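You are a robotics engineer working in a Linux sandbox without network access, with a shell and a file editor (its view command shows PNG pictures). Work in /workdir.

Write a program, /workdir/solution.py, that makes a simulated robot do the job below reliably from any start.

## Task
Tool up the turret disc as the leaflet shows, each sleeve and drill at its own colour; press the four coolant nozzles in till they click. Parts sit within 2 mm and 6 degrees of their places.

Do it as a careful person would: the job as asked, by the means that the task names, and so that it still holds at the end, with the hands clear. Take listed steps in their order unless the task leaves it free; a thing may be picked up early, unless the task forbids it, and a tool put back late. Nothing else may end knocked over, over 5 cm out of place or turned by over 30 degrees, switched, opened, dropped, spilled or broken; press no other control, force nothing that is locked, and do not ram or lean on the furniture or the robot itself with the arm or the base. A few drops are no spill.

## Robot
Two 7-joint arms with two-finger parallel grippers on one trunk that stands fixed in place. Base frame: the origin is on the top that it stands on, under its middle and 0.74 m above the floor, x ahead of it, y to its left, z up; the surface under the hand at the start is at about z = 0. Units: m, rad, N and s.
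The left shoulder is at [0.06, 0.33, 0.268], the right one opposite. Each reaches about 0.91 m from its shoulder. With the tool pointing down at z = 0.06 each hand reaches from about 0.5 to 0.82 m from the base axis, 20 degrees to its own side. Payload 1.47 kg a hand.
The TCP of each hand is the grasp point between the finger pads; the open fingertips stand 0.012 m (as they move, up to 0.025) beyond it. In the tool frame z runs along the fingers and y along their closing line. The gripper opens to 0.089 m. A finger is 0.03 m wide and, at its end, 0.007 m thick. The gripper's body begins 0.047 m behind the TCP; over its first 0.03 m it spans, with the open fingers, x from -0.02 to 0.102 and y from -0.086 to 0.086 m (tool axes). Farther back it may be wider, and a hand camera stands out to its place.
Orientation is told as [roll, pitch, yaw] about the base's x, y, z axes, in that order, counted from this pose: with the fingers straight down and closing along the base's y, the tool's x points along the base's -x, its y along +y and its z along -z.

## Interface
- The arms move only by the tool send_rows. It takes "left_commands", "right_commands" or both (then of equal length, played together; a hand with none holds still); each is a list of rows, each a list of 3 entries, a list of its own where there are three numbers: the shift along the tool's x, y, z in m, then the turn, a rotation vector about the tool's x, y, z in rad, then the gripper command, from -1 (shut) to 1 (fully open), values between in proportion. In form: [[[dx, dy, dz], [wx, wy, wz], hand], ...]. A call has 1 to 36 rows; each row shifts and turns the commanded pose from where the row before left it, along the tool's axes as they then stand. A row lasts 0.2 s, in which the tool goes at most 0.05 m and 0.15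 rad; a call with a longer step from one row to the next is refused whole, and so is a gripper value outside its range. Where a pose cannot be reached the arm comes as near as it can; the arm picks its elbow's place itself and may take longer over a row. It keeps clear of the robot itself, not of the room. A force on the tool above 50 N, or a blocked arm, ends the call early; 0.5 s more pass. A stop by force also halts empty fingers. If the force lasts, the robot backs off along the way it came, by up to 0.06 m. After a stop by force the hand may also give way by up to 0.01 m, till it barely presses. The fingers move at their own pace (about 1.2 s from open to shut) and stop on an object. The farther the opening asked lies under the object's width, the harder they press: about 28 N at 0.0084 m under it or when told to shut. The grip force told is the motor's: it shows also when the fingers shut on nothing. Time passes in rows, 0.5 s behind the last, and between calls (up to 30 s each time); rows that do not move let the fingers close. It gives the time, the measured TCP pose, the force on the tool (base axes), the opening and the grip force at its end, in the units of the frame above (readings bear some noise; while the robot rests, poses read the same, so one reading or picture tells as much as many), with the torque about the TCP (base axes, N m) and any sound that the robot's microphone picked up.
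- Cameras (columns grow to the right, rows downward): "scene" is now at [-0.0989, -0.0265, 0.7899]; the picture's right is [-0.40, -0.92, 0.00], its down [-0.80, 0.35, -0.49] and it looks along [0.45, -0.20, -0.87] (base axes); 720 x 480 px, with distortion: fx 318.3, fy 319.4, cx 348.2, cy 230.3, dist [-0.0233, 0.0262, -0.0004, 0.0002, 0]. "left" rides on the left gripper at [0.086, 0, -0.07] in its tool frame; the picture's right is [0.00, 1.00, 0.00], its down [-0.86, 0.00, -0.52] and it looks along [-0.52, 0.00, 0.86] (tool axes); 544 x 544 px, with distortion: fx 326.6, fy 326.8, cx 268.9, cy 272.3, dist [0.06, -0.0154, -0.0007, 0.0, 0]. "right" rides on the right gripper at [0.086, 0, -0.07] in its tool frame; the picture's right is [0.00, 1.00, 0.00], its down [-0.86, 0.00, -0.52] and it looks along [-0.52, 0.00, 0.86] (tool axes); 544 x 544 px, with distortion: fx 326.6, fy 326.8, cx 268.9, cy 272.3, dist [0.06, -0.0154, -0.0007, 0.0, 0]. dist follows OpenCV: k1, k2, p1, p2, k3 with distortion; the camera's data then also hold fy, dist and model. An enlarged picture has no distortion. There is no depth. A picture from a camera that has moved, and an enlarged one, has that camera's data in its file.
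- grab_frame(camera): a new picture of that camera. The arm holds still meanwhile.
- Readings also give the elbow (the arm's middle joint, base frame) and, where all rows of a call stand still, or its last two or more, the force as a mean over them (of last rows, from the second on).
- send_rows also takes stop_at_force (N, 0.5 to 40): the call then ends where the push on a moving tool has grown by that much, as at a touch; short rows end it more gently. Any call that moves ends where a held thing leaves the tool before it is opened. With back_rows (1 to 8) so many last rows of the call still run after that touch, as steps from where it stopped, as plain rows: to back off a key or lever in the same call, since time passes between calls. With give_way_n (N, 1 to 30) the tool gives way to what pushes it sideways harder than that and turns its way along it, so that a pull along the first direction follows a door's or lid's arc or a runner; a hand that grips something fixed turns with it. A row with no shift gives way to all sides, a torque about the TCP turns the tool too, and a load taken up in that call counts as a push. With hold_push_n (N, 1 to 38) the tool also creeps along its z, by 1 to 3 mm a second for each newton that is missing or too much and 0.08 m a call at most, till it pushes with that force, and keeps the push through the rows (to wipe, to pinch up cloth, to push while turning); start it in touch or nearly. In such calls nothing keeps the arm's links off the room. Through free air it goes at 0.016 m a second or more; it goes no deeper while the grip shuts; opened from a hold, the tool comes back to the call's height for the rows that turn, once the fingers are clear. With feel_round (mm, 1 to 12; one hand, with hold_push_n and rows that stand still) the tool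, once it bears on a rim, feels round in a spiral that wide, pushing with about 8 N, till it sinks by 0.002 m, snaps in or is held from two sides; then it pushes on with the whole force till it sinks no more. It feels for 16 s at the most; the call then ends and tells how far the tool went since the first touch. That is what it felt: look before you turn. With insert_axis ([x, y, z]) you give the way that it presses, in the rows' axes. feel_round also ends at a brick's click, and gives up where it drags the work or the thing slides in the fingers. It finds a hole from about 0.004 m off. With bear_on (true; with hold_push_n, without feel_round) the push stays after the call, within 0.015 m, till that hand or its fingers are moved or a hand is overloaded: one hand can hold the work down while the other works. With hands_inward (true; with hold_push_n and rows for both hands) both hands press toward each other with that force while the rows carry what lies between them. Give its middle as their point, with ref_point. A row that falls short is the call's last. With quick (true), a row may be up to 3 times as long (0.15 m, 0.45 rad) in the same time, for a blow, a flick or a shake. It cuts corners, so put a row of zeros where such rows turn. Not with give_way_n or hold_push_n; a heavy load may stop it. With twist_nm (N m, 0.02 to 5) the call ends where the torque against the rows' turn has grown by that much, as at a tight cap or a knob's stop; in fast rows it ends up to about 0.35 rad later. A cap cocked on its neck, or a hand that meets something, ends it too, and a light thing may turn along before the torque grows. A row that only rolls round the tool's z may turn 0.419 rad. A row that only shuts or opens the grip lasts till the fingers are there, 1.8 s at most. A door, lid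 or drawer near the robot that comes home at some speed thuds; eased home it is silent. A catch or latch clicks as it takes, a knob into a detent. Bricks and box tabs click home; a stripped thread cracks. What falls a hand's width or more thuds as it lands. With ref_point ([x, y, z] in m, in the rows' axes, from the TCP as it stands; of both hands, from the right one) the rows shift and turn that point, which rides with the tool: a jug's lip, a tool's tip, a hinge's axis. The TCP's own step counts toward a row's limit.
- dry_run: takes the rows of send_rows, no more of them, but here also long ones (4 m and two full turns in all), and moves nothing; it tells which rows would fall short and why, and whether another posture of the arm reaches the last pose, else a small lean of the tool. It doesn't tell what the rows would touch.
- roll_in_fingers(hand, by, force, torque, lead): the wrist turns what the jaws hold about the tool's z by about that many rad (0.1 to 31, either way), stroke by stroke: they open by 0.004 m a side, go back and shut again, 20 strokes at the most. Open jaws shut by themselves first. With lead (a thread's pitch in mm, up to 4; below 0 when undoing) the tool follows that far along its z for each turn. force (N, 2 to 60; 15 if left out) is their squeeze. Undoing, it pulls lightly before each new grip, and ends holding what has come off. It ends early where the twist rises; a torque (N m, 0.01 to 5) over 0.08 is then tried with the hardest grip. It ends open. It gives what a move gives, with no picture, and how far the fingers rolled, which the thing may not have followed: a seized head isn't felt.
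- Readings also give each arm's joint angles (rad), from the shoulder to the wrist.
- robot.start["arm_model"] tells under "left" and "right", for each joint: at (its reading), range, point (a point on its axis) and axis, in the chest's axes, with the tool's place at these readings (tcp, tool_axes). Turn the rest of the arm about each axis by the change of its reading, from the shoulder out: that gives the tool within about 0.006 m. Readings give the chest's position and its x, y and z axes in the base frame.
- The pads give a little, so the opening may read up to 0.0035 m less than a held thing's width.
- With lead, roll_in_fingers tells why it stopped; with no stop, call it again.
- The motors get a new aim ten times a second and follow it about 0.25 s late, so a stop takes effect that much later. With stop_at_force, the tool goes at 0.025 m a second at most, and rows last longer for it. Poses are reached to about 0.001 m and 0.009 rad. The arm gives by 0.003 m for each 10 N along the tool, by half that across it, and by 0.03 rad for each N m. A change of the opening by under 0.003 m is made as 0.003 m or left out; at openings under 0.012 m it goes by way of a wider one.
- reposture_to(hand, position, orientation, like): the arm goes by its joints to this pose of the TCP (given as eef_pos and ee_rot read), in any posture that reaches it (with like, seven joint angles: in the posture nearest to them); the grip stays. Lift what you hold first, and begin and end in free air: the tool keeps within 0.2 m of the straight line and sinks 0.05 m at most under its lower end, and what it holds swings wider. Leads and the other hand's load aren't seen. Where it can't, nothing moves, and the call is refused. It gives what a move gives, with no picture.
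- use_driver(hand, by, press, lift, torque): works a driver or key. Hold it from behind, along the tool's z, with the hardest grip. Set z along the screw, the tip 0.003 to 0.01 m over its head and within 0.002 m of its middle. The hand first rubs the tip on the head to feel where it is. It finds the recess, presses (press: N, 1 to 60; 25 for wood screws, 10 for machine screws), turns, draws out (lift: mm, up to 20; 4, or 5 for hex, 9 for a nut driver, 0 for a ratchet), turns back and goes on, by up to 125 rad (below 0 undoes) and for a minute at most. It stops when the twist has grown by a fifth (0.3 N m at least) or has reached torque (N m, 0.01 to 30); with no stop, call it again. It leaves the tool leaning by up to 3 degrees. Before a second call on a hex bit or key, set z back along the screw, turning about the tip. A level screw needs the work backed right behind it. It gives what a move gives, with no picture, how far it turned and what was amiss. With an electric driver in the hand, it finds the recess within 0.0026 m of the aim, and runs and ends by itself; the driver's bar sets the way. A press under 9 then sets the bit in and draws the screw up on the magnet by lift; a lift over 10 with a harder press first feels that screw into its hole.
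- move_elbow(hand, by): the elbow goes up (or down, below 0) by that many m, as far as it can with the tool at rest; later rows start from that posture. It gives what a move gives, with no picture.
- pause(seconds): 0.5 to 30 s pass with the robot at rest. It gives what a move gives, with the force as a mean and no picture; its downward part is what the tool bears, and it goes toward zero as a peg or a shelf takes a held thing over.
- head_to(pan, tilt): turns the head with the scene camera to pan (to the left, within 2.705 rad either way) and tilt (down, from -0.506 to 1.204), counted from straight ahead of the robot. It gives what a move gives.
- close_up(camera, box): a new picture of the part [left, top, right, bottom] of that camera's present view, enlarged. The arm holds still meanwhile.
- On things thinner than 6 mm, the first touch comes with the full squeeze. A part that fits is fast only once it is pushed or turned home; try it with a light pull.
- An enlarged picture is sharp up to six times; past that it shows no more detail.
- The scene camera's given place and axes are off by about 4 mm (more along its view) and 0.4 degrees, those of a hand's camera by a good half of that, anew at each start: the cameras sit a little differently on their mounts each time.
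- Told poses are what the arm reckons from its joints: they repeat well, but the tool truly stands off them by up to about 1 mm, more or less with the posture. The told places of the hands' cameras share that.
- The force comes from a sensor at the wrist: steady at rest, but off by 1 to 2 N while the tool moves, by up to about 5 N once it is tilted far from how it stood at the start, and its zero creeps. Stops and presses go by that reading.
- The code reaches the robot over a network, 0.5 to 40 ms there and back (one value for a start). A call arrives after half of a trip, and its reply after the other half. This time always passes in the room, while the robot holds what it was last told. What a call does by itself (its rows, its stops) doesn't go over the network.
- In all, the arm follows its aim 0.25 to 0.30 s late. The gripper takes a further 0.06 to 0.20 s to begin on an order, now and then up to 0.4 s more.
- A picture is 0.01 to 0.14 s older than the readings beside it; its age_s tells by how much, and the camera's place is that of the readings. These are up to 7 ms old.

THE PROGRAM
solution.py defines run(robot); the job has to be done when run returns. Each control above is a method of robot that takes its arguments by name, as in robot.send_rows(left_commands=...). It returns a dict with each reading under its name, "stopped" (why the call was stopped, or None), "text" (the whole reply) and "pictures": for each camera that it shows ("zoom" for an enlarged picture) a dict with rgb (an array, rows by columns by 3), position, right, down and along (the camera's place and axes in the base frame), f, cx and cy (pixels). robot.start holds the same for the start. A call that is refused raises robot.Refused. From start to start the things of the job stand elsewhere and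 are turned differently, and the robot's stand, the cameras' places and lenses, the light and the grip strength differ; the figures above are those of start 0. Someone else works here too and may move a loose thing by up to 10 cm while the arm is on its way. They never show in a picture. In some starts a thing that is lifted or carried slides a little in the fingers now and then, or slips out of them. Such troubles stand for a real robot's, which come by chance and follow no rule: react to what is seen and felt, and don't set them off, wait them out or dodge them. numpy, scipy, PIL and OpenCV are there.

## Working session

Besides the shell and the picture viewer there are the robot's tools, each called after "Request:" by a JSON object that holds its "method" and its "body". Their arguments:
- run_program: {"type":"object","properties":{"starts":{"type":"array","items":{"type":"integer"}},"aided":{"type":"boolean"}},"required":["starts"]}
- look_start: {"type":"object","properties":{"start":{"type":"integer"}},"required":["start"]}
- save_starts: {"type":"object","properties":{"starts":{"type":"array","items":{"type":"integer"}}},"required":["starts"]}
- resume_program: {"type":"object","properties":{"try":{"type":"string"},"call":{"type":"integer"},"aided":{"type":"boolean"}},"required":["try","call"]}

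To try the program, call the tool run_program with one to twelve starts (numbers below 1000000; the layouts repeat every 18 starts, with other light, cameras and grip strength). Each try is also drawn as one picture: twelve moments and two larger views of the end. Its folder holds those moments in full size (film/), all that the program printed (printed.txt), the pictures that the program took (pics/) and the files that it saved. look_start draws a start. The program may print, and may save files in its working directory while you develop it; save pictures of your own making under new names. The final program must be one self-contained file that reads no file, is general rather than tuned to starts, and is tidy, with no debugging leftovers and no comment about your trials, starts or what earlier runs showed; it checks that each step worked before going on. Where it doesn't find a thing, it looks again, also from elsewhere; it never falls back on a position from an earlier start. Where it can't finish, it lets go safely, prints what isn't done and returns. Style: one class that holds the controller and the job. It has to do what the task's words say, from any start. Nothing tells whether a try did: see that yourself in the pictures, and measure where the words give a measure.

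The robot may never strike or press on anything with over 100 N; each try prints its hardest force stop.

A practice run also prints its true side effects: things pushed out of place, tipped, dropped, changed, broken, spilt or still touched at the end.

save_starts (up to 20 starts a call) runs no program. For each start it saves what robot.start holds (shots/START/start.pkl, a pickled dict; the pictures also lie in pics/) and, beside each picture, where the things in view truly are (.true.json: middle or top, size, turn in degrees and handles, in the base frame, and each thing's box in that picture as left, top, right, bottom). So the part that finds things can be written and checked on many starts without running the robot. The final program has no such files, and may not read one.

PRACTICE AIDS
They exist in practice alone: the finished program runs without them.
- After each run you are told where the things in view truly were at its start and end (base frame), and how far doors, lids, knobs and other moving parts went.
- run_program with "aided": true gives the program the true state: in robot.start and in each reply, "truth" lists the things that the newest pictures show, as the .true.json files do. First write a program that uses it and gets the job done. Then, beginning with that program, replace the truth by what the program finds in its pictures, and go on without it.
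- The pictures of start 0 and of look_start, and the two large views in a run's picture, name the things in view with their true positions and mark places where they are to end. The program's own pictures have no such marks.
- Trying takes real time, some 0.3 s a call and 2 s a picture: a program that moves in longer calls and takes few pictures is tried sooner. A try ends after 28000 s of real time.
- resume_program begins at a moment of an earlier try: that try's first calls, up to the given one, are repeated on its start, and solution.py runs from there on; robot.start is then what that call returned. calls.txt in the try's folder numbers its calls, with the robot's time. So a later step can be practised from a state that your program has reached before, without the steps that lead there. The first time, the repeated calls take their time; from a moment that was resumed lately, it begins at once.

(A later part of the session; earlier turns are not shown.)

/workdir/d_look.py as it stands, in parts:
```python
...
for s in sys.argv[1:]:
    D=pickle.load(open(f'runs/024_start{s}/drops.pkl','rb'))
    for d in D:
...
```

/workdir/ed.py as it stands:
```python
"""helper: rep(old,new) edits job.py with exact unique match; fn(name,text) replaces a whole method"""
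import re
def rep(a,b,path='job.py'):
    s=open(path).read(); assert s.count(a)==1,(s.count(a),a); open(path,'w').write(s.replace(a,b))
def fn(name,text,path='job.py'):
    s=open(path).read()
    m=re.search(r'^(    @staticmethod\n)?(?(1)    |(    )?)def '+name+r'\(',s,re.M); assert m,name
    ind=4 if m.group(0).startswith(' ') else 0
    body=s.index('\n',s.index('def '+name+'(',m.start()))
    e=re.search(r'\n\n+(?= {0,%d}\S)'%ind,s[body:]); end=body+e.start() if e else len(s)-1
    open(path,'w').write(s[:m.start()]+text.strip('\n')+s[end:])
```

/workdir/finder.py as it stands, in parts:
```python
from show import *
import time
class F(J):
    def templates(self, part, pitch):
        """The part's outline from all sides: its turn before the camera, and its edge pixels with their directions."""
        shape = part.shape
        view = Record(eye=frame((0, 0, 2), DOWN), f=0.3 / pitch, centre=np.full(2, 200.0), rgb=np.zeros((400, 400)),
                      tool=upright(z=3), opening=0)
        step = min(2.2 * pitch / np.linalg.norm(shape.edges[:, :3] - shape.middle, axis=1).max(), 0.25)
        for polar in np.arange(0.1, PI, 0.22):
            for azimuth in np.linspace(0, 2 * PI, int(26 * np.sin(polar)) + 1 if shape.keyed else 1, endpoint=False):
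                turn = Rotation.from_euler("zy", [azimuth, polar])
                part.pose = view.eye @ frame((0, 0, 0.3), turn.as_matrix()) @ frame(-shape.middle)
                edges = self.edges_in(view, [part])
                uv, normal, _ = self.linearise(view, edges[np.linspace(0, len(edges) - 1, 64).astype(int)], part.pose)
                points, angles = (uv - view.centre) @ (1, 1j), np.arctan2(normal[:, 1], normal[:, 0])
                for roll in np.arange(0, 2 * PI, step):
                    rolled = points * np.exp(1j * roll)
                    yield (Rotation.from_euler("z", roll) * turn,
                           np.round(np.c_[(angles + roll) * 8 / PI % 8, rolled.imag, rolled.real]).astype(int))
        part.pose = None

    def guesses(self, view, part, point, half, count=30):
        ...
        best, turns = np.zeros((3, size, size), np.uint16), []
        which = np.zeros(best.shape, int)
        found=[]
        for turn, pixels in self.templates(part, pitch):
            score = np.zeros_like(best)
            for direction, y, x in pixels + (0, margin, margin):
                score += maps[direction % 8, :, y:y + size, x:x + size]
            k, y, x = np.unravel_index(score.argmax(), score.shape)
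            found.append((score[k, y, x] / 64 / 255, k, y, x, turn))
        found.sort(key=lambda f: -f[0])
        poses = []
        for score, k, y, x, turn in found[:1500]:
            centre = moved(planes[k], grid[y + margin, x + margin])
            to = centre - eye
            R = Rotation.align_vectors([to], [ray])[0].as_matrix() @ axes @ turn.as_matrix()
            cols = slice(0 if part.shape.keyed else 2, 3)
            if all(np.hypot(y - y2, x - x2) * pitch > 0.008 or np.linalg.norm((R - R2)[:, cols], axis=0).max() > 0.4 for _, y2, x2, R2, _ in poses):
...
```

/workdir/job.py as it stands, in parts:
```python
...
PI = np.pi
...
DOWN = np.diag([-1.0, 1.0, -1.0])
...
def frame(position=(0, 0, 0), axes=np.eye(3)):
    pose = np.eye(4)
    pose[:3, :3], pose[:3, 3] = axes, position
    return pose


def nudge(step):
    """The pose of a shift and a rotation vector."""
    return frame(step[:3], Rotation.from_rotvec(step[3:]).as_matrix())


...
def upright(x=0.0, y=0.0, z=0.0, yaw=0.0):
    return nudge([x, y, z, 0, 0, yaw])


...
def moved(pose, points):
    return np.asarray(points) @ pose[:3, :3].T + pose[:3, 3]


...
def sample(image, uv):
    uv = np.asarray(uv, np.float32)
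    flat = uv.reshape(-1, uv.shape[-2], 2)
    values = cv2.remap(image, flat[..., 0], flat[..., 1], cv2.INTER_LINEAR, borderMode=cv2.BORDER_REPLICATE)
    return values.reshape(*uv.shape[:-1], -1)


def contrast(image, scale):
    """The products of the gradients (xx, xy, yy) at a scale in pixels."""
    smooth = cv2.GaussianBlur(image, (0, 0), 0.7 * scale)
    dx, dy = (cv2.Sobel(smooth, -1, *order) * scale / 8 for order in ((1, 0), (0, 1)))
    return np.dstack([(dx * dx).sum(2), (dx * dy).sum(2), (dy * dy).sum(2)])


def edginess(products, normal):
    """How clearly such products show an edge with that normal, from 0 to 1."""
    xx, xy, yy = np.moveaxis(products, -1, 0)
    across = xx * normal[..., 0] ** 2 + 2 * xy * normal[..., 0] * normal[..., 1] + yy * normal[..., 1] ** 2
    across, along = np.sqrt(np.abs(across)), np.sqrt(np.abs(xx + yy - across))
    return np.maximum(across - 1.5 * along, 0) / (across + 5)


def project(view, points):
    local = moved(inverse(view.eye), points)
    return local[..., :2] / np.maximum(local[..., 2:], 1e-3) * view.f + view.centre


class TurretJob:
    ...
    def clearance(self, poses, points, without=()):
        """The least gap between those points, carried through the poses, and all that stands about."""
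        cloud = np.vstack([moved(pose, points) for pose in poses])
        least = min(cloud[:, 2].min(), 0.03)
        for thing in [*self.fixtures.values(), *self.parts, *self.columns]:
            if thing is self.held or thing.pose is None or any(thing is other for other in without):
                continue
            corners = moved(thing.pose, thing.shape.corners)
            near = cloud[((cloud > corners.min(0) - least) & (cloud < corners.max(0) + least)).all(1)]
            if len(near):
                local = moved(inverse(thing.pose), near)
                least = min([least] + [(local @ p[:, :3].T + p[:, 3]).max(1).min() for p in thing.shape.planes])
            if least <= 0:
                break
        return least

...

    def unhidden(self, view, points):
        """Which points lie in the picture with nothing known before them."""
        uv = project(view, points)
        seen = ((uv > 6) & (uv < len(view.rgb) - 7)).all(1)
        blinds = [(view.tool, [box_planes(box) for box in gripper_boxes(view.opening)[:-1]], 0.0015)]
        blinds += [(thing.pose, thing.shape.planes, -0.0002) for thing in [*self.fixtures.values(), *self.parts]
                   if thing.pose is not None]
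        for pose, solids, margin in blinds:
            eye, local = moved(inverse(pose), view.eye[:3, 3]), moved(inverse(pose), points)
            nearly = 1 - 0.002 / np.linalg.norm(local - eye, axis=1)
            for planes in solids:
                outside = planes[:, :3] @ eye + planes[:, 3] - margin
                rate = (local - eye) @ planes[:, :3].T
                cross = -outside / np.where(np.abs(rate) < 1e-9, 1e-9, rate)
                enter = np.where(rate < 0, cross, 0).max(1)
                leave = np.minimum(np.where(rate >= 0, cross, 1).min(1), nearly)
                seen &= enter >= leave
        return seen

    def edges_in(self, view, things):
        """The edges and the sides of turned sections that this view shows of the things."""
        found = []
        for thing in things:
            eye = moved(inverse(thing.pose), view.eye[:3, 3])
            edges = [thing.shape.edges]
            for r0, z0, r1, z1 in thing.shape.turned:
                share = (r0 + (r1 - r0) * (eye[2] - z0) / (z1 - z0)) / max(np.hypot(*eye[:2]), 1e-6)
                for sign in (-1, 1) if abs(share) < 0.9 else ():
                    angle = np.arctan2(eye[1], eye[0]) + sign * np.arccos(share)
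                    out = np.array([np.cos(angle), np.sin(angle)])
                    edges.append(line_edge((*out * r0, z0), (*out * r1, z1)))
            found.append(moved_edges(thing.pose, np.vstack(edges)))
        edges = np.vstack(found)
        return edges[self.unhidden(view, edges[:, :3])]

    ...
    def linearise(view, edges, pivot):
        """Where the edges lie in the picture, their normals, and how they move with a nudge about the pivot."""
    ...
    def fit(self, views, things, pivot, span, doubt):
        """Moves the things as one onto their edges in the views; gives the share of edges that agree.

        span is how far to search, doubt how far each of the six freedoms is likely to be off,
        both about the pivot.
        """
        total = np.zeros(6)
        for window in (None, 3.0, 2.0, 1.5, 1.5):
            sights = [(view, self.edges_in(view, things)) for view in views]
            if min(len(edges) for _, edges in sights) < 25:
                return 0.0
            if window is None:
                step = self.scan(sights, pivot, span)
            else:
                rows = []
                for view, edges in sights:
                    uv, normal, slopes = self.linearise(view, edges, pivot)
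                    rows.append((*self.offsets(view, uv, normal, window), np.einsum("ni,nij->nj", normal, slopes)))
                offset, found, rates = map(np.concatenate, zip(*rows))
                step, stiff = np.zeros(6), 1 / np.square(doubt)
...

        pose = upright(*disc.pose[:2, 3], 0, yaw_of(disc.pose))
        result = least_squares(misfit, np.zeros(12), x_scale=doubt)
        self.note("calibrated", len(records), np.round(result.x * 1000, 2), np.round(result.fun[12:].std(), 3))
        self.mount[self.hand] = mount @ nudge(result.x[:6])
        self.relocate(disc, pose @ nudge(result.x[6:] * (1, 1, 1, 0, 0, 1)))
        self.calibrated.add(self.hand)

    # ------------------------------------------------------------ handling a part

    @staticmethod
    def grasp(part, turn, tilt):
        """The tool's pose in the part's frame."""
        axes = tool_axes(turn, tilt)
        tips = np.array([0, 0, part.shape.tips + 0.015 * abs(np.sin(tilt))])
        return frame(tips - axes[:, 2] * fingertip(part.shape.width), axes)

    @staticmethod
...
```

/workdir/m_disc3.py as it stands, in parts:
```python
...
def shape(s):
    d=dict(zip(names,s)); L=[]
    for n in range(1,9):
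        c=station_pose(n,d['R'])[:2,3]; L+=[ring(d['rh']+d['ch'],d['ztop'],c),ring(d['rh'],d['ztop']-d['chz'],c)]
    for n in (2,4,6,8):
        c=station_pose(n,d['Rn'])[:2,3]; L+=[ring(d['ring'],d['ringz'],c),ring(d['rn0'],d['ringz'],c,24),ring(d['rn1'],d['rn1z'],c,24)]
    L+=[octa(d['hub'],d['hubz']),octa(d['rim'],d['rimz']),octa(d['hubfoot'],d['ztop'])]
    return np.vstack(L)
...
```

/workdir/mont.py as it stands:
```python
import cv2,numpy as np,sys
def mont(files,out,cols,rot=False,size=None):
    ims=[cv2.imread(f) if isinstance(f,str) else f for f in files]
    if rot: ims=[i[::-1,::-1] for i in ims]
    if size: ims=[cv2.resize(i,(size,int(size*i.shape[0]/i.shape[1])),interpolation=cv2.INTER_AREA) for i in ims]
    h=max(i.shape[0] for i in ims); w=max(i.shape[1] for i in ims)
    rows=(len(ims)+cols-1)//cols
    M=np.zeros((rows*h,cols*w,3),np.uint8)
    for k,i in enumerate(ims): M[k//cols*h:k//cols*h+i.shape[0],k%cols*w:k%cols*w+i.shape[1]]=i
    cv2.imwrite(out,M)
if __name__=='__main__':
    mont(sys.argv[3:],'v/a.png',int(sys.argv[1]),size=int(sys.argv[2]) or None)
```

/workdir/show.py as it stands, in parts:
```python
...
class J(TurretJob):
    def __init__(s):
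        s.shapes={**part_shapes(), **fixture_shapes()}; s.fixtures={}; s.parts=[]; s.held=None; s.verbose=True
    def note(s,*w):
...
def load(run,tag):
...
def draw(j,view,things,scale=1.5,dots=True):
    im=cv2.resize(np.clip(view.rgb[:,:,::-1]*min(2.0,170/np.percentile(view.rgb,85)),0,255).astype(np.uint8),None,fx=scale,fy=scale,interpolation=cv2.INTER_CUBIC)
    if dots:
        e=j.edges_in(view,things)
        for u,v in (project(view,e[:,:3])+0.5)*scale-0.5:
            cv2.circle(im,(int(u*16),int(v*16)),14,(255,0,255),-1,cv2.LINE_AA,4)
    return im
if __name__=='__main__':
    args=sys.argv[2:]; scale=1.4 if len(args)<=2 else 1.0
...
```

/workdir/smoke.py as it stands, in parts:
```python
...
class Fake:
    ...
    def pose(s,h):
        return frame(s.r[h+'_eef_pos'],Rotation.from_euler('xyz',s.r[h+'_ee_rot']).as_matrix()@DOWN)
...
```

View /workdir/v/a.png

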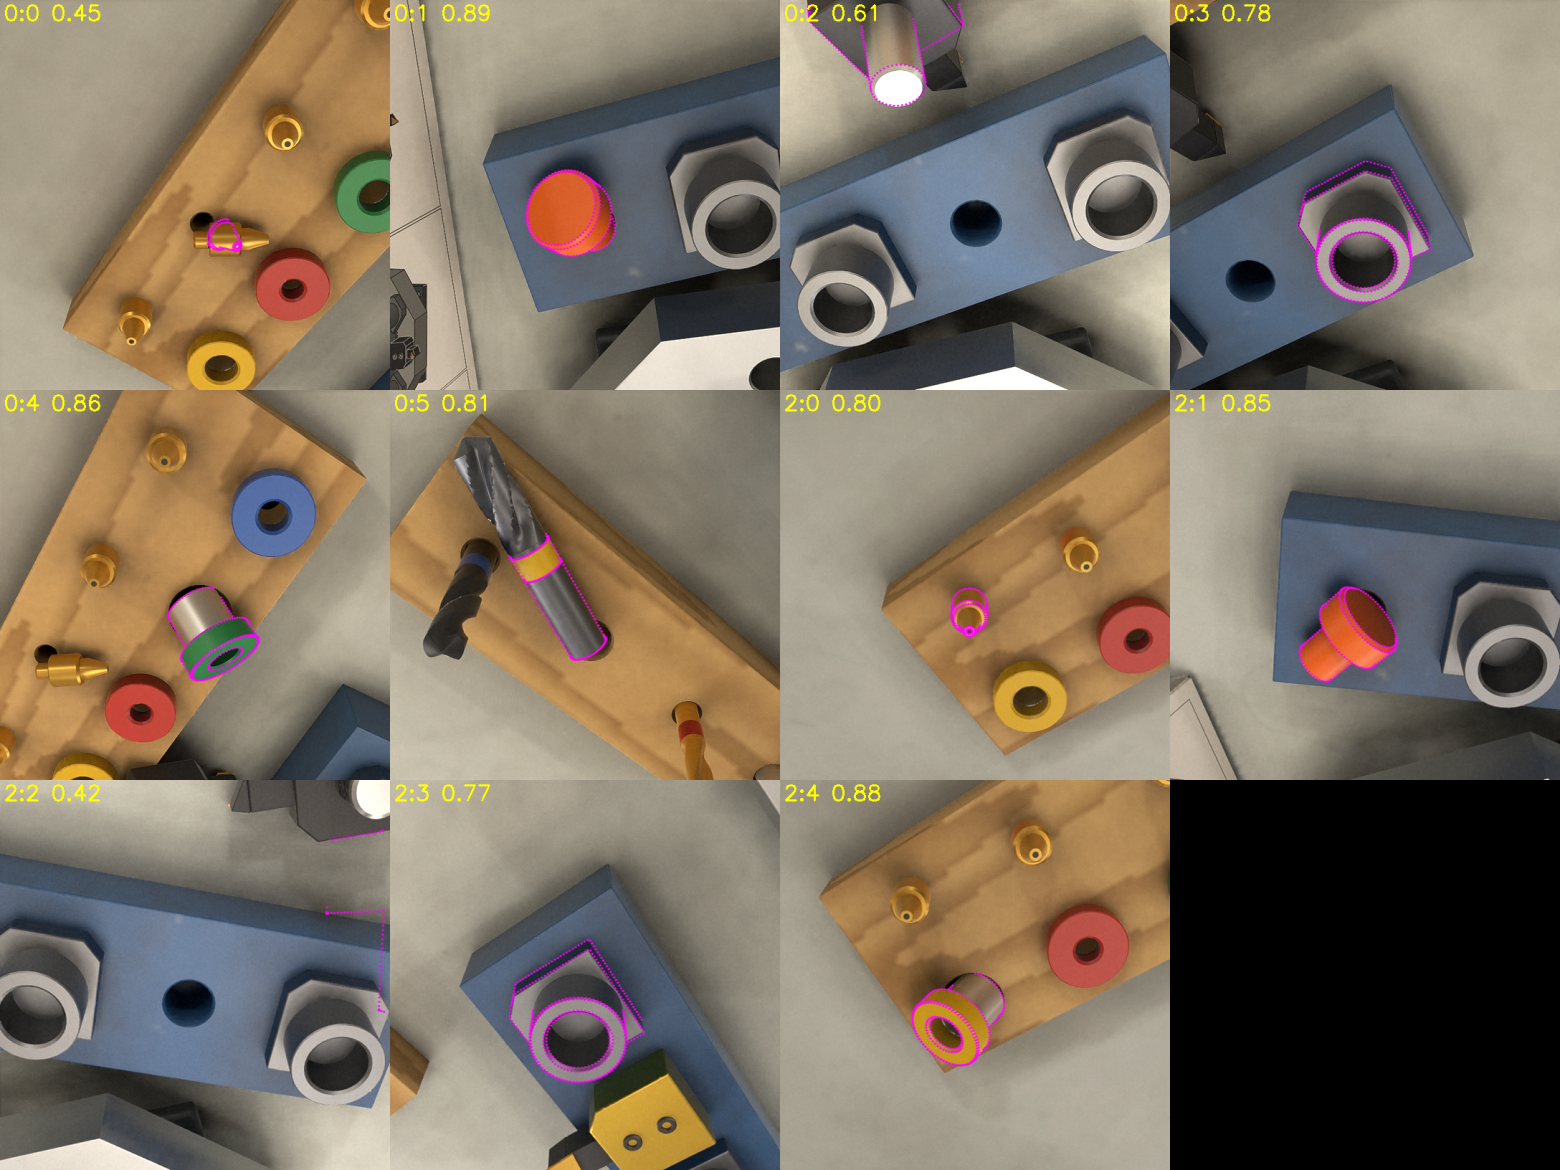

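```bash
cd /workdir && python3 - <<'E'
from ed import *
P='finder.py'
rep("edges[np.linspace(0, len(edges) - 1, 64).astype(int)]","edges",P)
rep("""                for roll in np.arange(0, 2 * PI, step):""","""                _, keep = np.unique(np.round(np.c_[uv / 2.5, angles % PI / 0.8]), axis=0, return_index=True)
                points, angles = points[keep], angles[keep]
                for roll in np.arange(0, 2 * PI, step):""",P)
rep("found.append((score[k, y, x] / 64 / 255, k, y, x, turn))","found.append(((score[k, y, x] / 255 - BASE * len(pixels)) / len(pixels) ** 0.5, k, y, x, turn))",P)
rep("import time","import time,os\nBASE=float(os.environ.get('BASE',0.3))",P)
E
timeout 280 python3 finder.py 0 2 4 6 > v/f1.txt & cd /workdir; sleep 1; sed 's#v/a.png#v/b.png#' finder.py > finder_b.py; timeout 400 python3 finder_b.py 8 12 14 16 > v/f2.txt; wait; cat v/f1.txt v/f2.txt
```

```text
0 0 nozzle         rank 15 coarse 1.12/2.17 agree 0.56 0.68 next 0.46 0.42 [0.002 0.005 0.007] axis z 0.03 t 1+8
0 1 stopper        rank  6 coarse 2.46/3.10 agree 0.88 0.90 next 0.46 0.31 [ 0.005 -0.009  0.013] axis z 0.67 t 0+12
0 2 black holder   rank 18 coarse 1.93/2.23 agree 0.86 0.83 next 0.32 0.48 [ 0.007 -0.092  0.003] axis z -0.85 t 8+12
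0 3 boring holder  rank  0 coarse 4.89/4.89 agree 0.77 0.76 next 0.49 0.41 [-0.001  0.     0.001] axis z 1.00 t 9+22
0 4 green sleeve   rank  5 coarse 2.18/2.41 agree 0.84 0.86 next 0.58 0.37 [0.003 0.009 0.012] axis z 0.69 t 0+10
0 5 yellow drill   rank  0 coarse 2.42/2.42 agree 0.74 0.81 next 0.68 0.64 [0.001 0.    0.035] axis z 0.00 t 1+8
2 0 nozzle         rank  1 coarse 2.04/2.25 agree 0.76 0.82 next 0.45 0.49 [-0.005 -0.006  0.007] axis z 1.00 t 1+6
2 1 stopper        rank 21 coarse 1.15/2.12 agree 0.93 0.86 next 0.51 0.33 [0.007 0.003 0.013] axis z 0.11 t 0+9
2 2 black holder   rank  6 coarse 1.64/1.78 agree 0.38 0.37 next 0.60 0.34 [-0.006 -0.019 -0.004] axis z -0.98 t 8+13
2 3 boring holder  rank  7 coarse 3.72/4.27 agree 0.75 0.75 next 0.43 0.49 [0.001 0.    0.001] axis z 1.00 t 10+22
2 4 yellow sleeve  rank  0 coarse 2.79/2.79 agree 0.91 0.88 next 0.48 0.36 [ 0.008 -0.001  0.013] axis z 0.82 t 0+10
4 0 nozzle         rank  1 coarse 1.84/2.11 agree 0.52 0.84 next 0.53 0.47 [-0.     0.    -0.001] axis z 1.00 t 1+8
4 1 stopper        rank  2 coarse 3.37/3.46 agree 0.55 0.60 next 0.57 0.42 [ 0. -0.  0.] axis z 1.00 t 0+9
4 2 gold holder    rank  9 coarse 1.61/2.16 agree 0.50 0.47 next 0.41 0.38 [-0.016 -0.001 -0.024] axis z -0.83 t 9+11
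4 3 boring holder  rank 24 coarse 1.42/2.00 agree 0.37 0.60 next 0.37 0.51 [ 0.007  0.005 -0.033] axis z -0.98 t 10+13
4 4 blue sleeve    rank  0 coarse 3.00/3.00 agree 0.88 0.59 next 0.45 0.30 [-0.005  0.008  0.013] axis z 0.69 t 0+11
4 5 yellow drill   rank  1 coarse 2.63/2.71 agree 0.91 0.71 next 0.55 0.53 [-0.008  0.001  0.026] axis z 1.00 t 1+14
6 0 nozzle         rank  5 coarse 1.72/2.24 agree 0.88 0.84 next 0.55 0.62 [-0.003  0.012  0.007] axis z 1.00 t 1+9
8 0 nozzle         rank 10 coarse 1.46/2.17 agree 0.87 0.82 next 0.58 0.44 [0.006 0.002 0.007] axis z 1.00 t 1+6
8 1 stopper        rank  6 coarse 2.62/3.49 agree 0.90 0.89 next 0.57 0.60 [ 0.    -0.     0.001] axis z 1.00 t 0+12
8 2 gold holder    rank 27 coarse 1.18/2.00 agree 0.59 0.47 next 0.46 0.43 [-0.007  0.013 -0.028] axis z -0.90 t 9+12
8 3 boring holder  rank 16 coarse 3.26/3.76 agree 0.37 0.26 next 0.48 0.24 [ 0.081  0.017 -0.03 ] axis z 0.71 t 9+9
8 4 yellow sleeve  rank  0 coarse 3.02/3.02 agree 0.87 0.87 next 0.82 0.39 [-0.006  0.008  0.013] axis z 0.68 t 0+9
8 5 red drill      rank  3 coarse 1.98/2.68 agree 0.65 0.64 next 0.36 0.56 [ 0.049 -0.015  0.031] axis z -0.01 t 1+9
12 0 nozzle         rank  3 coarse 1.44/1.77 agree 0.89 0.89 next 0.50 0.69 [0.    0.    0.001] axis z 1.00 t 1+7
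12 1 stopper        rank  8 coarse 2.35/3.49 agree 0.90 0.89 next 0.59 0.61 [-0.  0. -0.] axis z 1.00 t 0+9
12 2 silver holder  rank  2 coarse 1.81/2.05 agree 0.49 0.42 next 0.41 0.39 [-0.014  0.12   0.025] axis z -0.67 t 8+13
12 3 boring holder  rank  3 coarse 3.56/3.70 agree 0.52 0.63 next 0.33 0.00 [-0.013 -0.015  0.02 ] axis z 0.65 t 9+12
12 4 green sleeve   rank  0 coarse 2.49/2.49 agree 0.89 0.86 next 0.35 0.36 [ 0.009 -0.003  0.012] axis z 0.69 t 0+12
12 5 green drill    rank  0 coarse 2.02/2.02 agree 0.66 0.69 next 0.56 0.53 [ 0.001 -0.001  0.032] axis z 0.02 t 1+8
14 0 nozzle         rank 10 coarse 1.61/2.35 agree 0.41 0.58 next 0.32 0.34 [ 0.001  0.001 -0.005] axis z -0.98 t 1+5
14 1 stopper        rank  4 coarse 2.88/3.05 agree 0.85 0.90 next 0.48 0.39 [ 0.006 -0.008  0.012] axis z 0.69 t 0+11
14 2 black holder   rank 18 coarse 1.61/2.26 agree 0.36 0.47 next 0.33 0.42 [-0.001 -0.013 -0.029] axis z -0.90 t 9+13
14 3 boring holder  rank 22 coarse 3.48/4.29 agree 0.46 0.75 next 0.46 0.37 [-0.007 -0.018  0.022] axis z 0.71 t 9+21
14 4 red sleeve     rank 12 coarse 2.35/3.16 agree 0.71 0.80 next 0.55 0.55 [-0.004 -0.006  0.012] axis z 0.85 t 0+15
14 5 yellow drill   rank  1 coarse 2.20/2.60 agree 0.45 0.82 next 0.56 0.39 [-0.002  0.     0.024] axis z -0.90 t 1+9
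16 0 nozzle         rank  3 coarse 1.51/1.79 agree 0.78 0.71 next 0.47 0.46 [ 0.006 -0.012  0.008] axis z -0.00 t 1+7
16 1 stopper        rank  3 coarse 3.38/3.51 agree 0.60 0.78 next 0.45 0.43 [0.    0.001 0.001] axis z 1.00 t 0+10
16 2 silver holder  rank  0 coarse 4.12/4.12 agree 0.82 0.68 next 0.55 0.52 [-0.001 -0.     0.   ] axis z 1.00 t 9+21
16 3 boring holder  rank  0 coarse 4.52/4.52 agree 0.81 0.74 next 0.46 0.32 [0.001 0.001 0.001] axis z 1.00 t 9+23
16 4 blue sleeve    rank  0 coarse 2.35/2.35 agree 0.82 0.84 next 0.49 0.43 [ 0.009 -0.002  0.012] axis z 0.72 t 0+8
16 5 red drill      rank 23 coarse 0.74/1.18 agree 0.79 0.46 next 0.75 0.44 [-0.043 -0.059 -0.004] axis z 0.87 t 1+10
```

View /workdir/v/b.png

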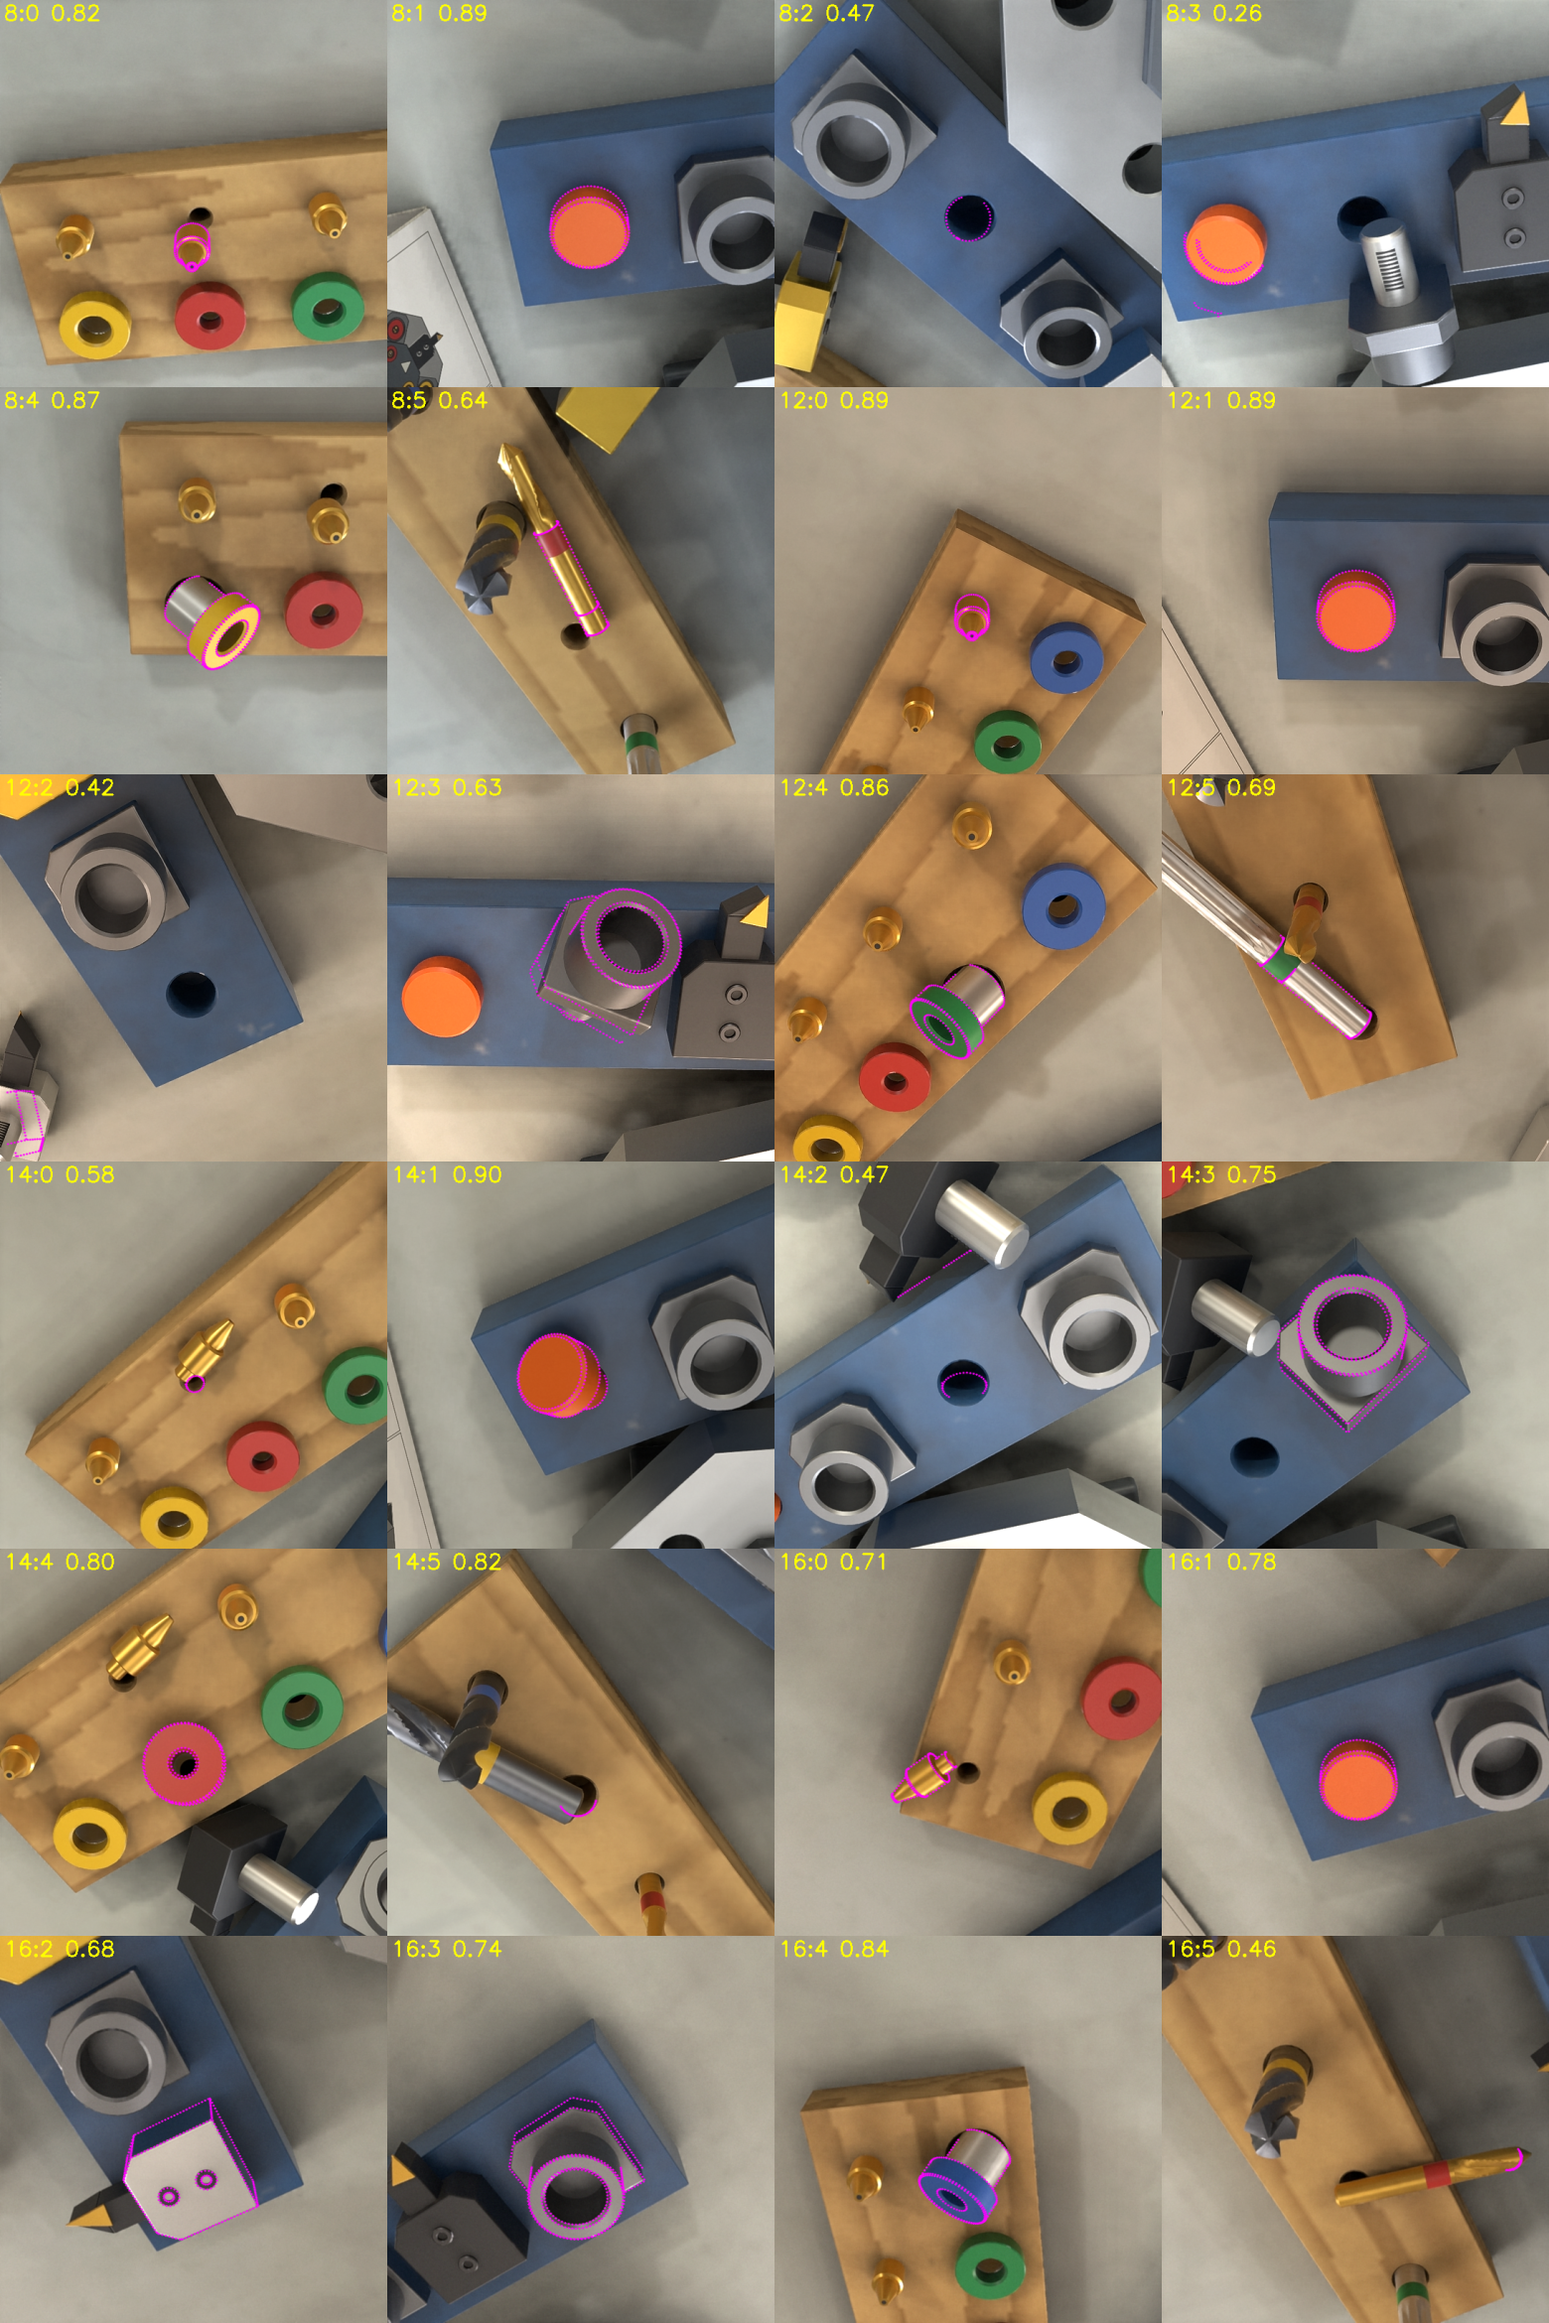

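```bash
cd /workdir && python3 - <<'E'
from ed import *
rep("""            if least <= 0:
                break
""","""            if least < -0.005:
                break
""")
rep("""            sights = [(view, self.edges_in(view, things)) for view in views]
            if min(len(edges) for _, edges in sights) < 25:
                return 0.0
""","""            sights = [(view, edges) for view in views if len(edges := self.edges_in(view, things)) >= 25]
            if not sights:
                return 0.0
""")
rep("""    # ------------------------------------------------------------ handling a part
""",'''    # ------------------------------------------------------------ finding a part that fell

    def templates(self, shape, pitch):
        """A part's edges from all sides: its turn before the camera, and rows of direction, row and column."""
        view = Record(eye=frame((0, 0, 2), DOWN), f=0.3 / pitch, centre=np.full(2, 200.0), rgb=np.zeros((400, 400)),
                      tool=upright(z=3), opening=0)
        blind = Record(shape=shape, pose=None)
        step = min(2.2 * pitch / np.linalg.norm(shape.edges[:, :3] - shape.middle, axis=1).max(), 0.25)
        for polar in np.arange(0.1, PI, 0.22):
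            for azimuth in np.linspace(0, 2 * PI, int(26 * np.sin(polar)) + 1 if shape.keyed else 1, endpoint=False):
                turn = Rotation.from_euler("zy", [azimuth, polar])
                blind.pose = view.eye @ frame((0, 0, 0.3), turn.as_matrix()) @ frame(-shape.middle)
                uv, normal, _ = self.linearise(view, self.edges_in(view, [blind], [blind]), blind.pose)
                angles = np.arctan2(normal[:, 1], normal[:, 0])
                _, keep = np.unique(np.round(np.c_[uv / 2.5, angles % PI / 0.8]), axis=0, return_index=True)
                for roll in np.arange(0, 2 * PI, step):
                    points = (uv[keep] - view.centre) @ (1, 1j) * np.exp(1j * roll)
                    pixels = np.round(np.c_[(angles[keep] + roll) * 8 / PI, points.imag, points.real]).astype(int)
                    yield polar, Rotation.from_euler("z", roll) * turn, pixels

    def guesses(self, view, part, point):
        """Poses near a point at which the part's edges match the view, the best few for each way it may lean."""
        pitch = 0.001 if part.shape.width < 0.02 else 0.002
        size, margin = int(0.12 / pitch), 36
        reach = (np.arange(size + 2 * margin) - margin - size // 2) * pitch
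        grid = np.stack(np.meshgrid(reach, reach, [0.0]), -1)[:, :, 0]
        eye = view.eye[:3, 3]
        unknown = np.ones(view.rgb.shape[:2], np.float32)
        for other in self.parts:
            for solid in other.shape.solids if other.pose is not None else ():
                uv = np.clip(project(view, moved(other.pose, solid)), -5000, 5000)
                cv2.fillConvexPoly(unknown, cv2.convexHull(uv.round().astype(np.int32)), 0)
        axes = Rotation.align_vectors([point - eye], [view.eye[:3, 2]])[0].as_matrix() @ view.eye[:3, :3]
        planes = [frame(eye + axes[:, 2] * (z - eye[2]) / axes[2, 2], axes) for z in point[2] + np.array([-0.03, 0, 0.035])]
        smooth = cv2.GaussianBlur(view.image, (0, 0), 1.2 * view.f * pitch)
        maps = np.zeros((8, len(planes), *grid.shape[:2]), np.uint16)
        for depth, plane in enumerate(planes):
            uv = project(view, moved(plane, grid))
            products = contrast(sample(smooth, uv), 1.0) * sample(unknown, uv)
            for way, angle in enumerate(np.arange(8) * PI / 8):
                edges = cv2.dilate(edginess(products, np.array([np.cos(angle), np.sin(angle)])), np.ones((3, 3)))
                maps[way, depth] = 200 * cv2.GaussianBlur(edges, (0, 0), 0.8)
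        matches = {}
        for polar, turn, pixels in self.templates(part.shape, pitch):
            score = sum(maps[way % 8, :, y:y + size, x:x + size] for way, y, x in pixels + (0, margin, margin))
            depth, y, x = np.unravel_index(score.argmax(), score.shape)
            centre = moved(planes[depth], grid[y + margin, x + margin])
            matches.setdefault(polar, []).append(((score.max() / 200 - 0.3 * len(pixels)) / len(pixels) ** 0.5, centre, turn))
        poses = []
        for group in matches.values():
            kept = []
            for score, centre, turn in sorted(group, key=lambda match: -match[0]):
                if score < 0.5 or len(kept) == 3:
                    break
                if all(np.linalg.norm(centre - c) > 0.04 or (turn * t.inv()).magnitude() > 0.5 for c, t in kept):
                    kept.append((centre, turn))
                    aside = Rotation.align_vectors([centre - eye], [axes[:, 2]])[0].as_matrix()
                    poses.append(frame(centre, aside @ axes @ turn.as_matrix()) @ frame(-part.shape.middle))
        return poses

    def settle(self, views, part, pose):
        """Fits a loose part from a guess made in the first view; gives the evidence, the agreement and the pose."""
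        part.pose, shape = pose, part.shape
        along = Rotation.align_vectors([moved(pose, shape.middle) - views[0].eye[:3, 3]], [(0, 0, 1)])[0].as_matrix()
        for seen, span in ((views[:1], (0.002, 0.002, 0.02, 0.15, 0.15, 0.1)), (views, (0.001, 0.001, 0.03, 0.1, 0.1, 0))):
            agree = self.fit(seen, [part], frame(moved(part.pose, shape.middle), along), span, (0.003, 0.003, 0.03, 0.2, 0.2, 0.2))
            if agree < 0.3:
                break
        shown = sum(len(self.edges_in(view, [part])) for view in views) / len(views) / len(shape.edges)
        body = shape.corners[shape.corners[:, 2] >= shape.sunk - shape.stem]
        rests = (self.clearance([part.pose], body, [part]) > -0.004
                 and self.clearance([part.pose], shape.corners, [part]) < 0.004)
        pose, part.pose = part.pose, None
        return (agree - 0.35) * shown * rests, agree, pose

    def locate(self, views, part, point):
        """The part's best pose near a point, with its evidence and agreement."""
        found = [(0.0, 0.0, None)]
        for order in (views, views[::-1]):
            found += [self.settle(order, part, pose) for pose in self.guesses(order[0], part, point)]
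        best = max(found, key=lambda match: match[0])
        if best[0] > 0:
            middle = best[2] @ frame(part.shape.middle)
            turns = [(PI, 0, 0), *0.25 * np.eye(3)[:2], *-0.25 * np.eye(3)[:2]]
            turns += [(0, 0, turn) for turn in np.arange(1, 8) * PI / 4 if part.shape.keyed]
            found += [self.settle(views, part, middle @ nudge([0, 0, 0, *turn]) @ frame(-part.shape.middle))
                      for turn in turns]
        return max(found, key=lambda match: match[0])

    # ------------------------------------------------------------ handling a part
''')
rep('''    def unhidden(self, view, points):
        """Which points lie in the picture with nothing known before them."""''','''    def unhidden(self, view, points, things=None):
        """Which points lie in the picture with nothing before them, of these things or of all that is known."""''')
rep('''        blinds += [(thing.pose, thing.shape.planes, -0.0002) for thing in [*self.fixtures.values(), *self.parts]
                   if thing.pose is not None]''','''        blinds += [(thing.pose, thing.shape.planes, -0.0002)
                   for thing in things or [*self.fixtures.values(), *self.parts] if thing.pose is not None]''')
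rep("    def edges_in(self, view, things):","    def edges_in(self, view, things, blinds=None):")
rep("return edges[self.unhidden(view, edges[:, :3])]","return edges[self.unhidden(view, edges[:, :3], blinds)]")
E
cat > finder.py <<'E'
from show import *
import time,os
def scene(s, i):
    D = pickle.load(open(f'runs/024_start{s}/drops.pkl', 'rb')); d = D[i]
    j = J(); j.verbose = False; j.columns=[]
    for v in d['views']:
        v.rgb = v.rgb.astype(np.float32); v.image = cv2.GaussianBlur(v.rgb, (0, 0), 0.7) * (120 / max(np.percentile(v.rgb, 75), 20))
    j.fixtures = {k: Record(name=k, shape=j.shapes[k], pose=p) for k, p in d['fixtures'].items()}
    j.parts = [Record(name=n, shape=j.shapes[n], pose=p, on=None) for n, p in d['parts']]
    return j, d, j.parts[d['index']]
if __name__ == '__main__':
    np.set_printoptions(suppress=True, linewidth=200, precision=3)
    ims = []
    for tag in sys.argv[2:]:
        s, _, ii = tag.partition(':')
        for i in map(int, ii) if ii else range(len(pickle.load(open(f'runs/024_start{s}/drops.pkl', 'rb')))):
            j, d, part = scene(s, i)
            if len(d['views']) < 4: print(s, i, d['name'], 'few views'); continue
            t = time.time(); V = d['views']
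            point = np.r_[d['home'][:2, 3], 0.05]
            e, a, part.pose = j.locate([V[0], V[2]], part, point)
            if part.pose is None: print(s,i,d['name'],'none'); continue
            print(s, i, f"{d['name']:14s} evidence {e:.2f} agree {a:.2f}", part.pose[:3, 3] - d['home'][:3, 3], f"axis z {part.pose[2, 2]:.2f} t {time.time() - t:.0f}", flush=True)
            im = draw(j, V[0], [part], 1.0); cv2.putText(im, f"{s}:{i} {e:.2f} {a:.2f}", (5, 28), 0, 1, (0, 255, 255), 2); ims.append(im)
    mont(ims, sys.argv[1], 4, size=340)
E
export OMP_NUM_THREADS=1 OPENBLAS_NUM_THREADS=1
timeout 570 python3 finder.py v/a.png 0:05 4:135 6:0 8:35 14:0 > v/f1.txt 2>&1 & timeout 570 python3 finder.py v/b.png 12:35 14:2345 16:05 > v/f2.txt 2>&1; wait; cat v/f1.txt v/f2.txt
```

```text
0 0 nozzle         evidence 0.33 agree 0.69 [0.002 0.005 0.007] axis z 0.03 t 24
0 5 yellow drill   evidence 0.41 agree 0.82 [0.001 0.    0.035] axis z 0.00 t 46
4 1 stopper        evidence 0.22 agree 0.64 [ 0.001 -0.     0.   ] axis z 1.00 t 34
4 3 boring holder none
4 5 yellow drill   evidence 0.29 agree 0.72 [-0.008  0.001  0.026] axis z 1.00 t 52
6 0 nozzle         evidence 0.45 agree 0.86 [-0.003  0.012  0.007] axis z 1.00 t 27
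8 3 boring holder  evidence 0.26 agree 0.72 [-0.008  0.03   0.02 ] axis z 0.01 t 66
8 5 red drill      evidence 0.36 agree 0.71 [ 0.    -0.01   0.031] axis z 0.01 t 31
14 0 nozzle         evidence 0.38 agree 0.77 [-0.008 -0.008  0.007] axis z -0.00 t 24
12 3 boring holder  evidence 0.33 agree 0.77 [-0.013 -0.015  0.02 ] axis z 0.66 t 69
12 5 green drill    evidence 0.31 agree 0.72 [ 0.001 -0.001  0.032] axis z 0.02 t 34
14 2 black holder none
14 3 boring holder  evidence 0.31 agree 0.75 [-0.007 -0.018  0.022] axis z 0.71 t 68
14 4 red sleeve     evidence 0.35 agree 0.80 [-0.004 -0.006  0.012] axis z 0.85 t 41
14 5 yellow drill   evidence 0.32 agree 0.82 [-0.001  0.001  0.034] axis z -0.01 t 42
16 0 nozzle         evidence 0.32 agree 0.71 [ 0.006 -0.012  0.008] axis z -0.00 t 25
16 5 red drill      evidence 0.41 agree 0.78 [0.001 0.009 0.031] axis z -0.01 t 36
```

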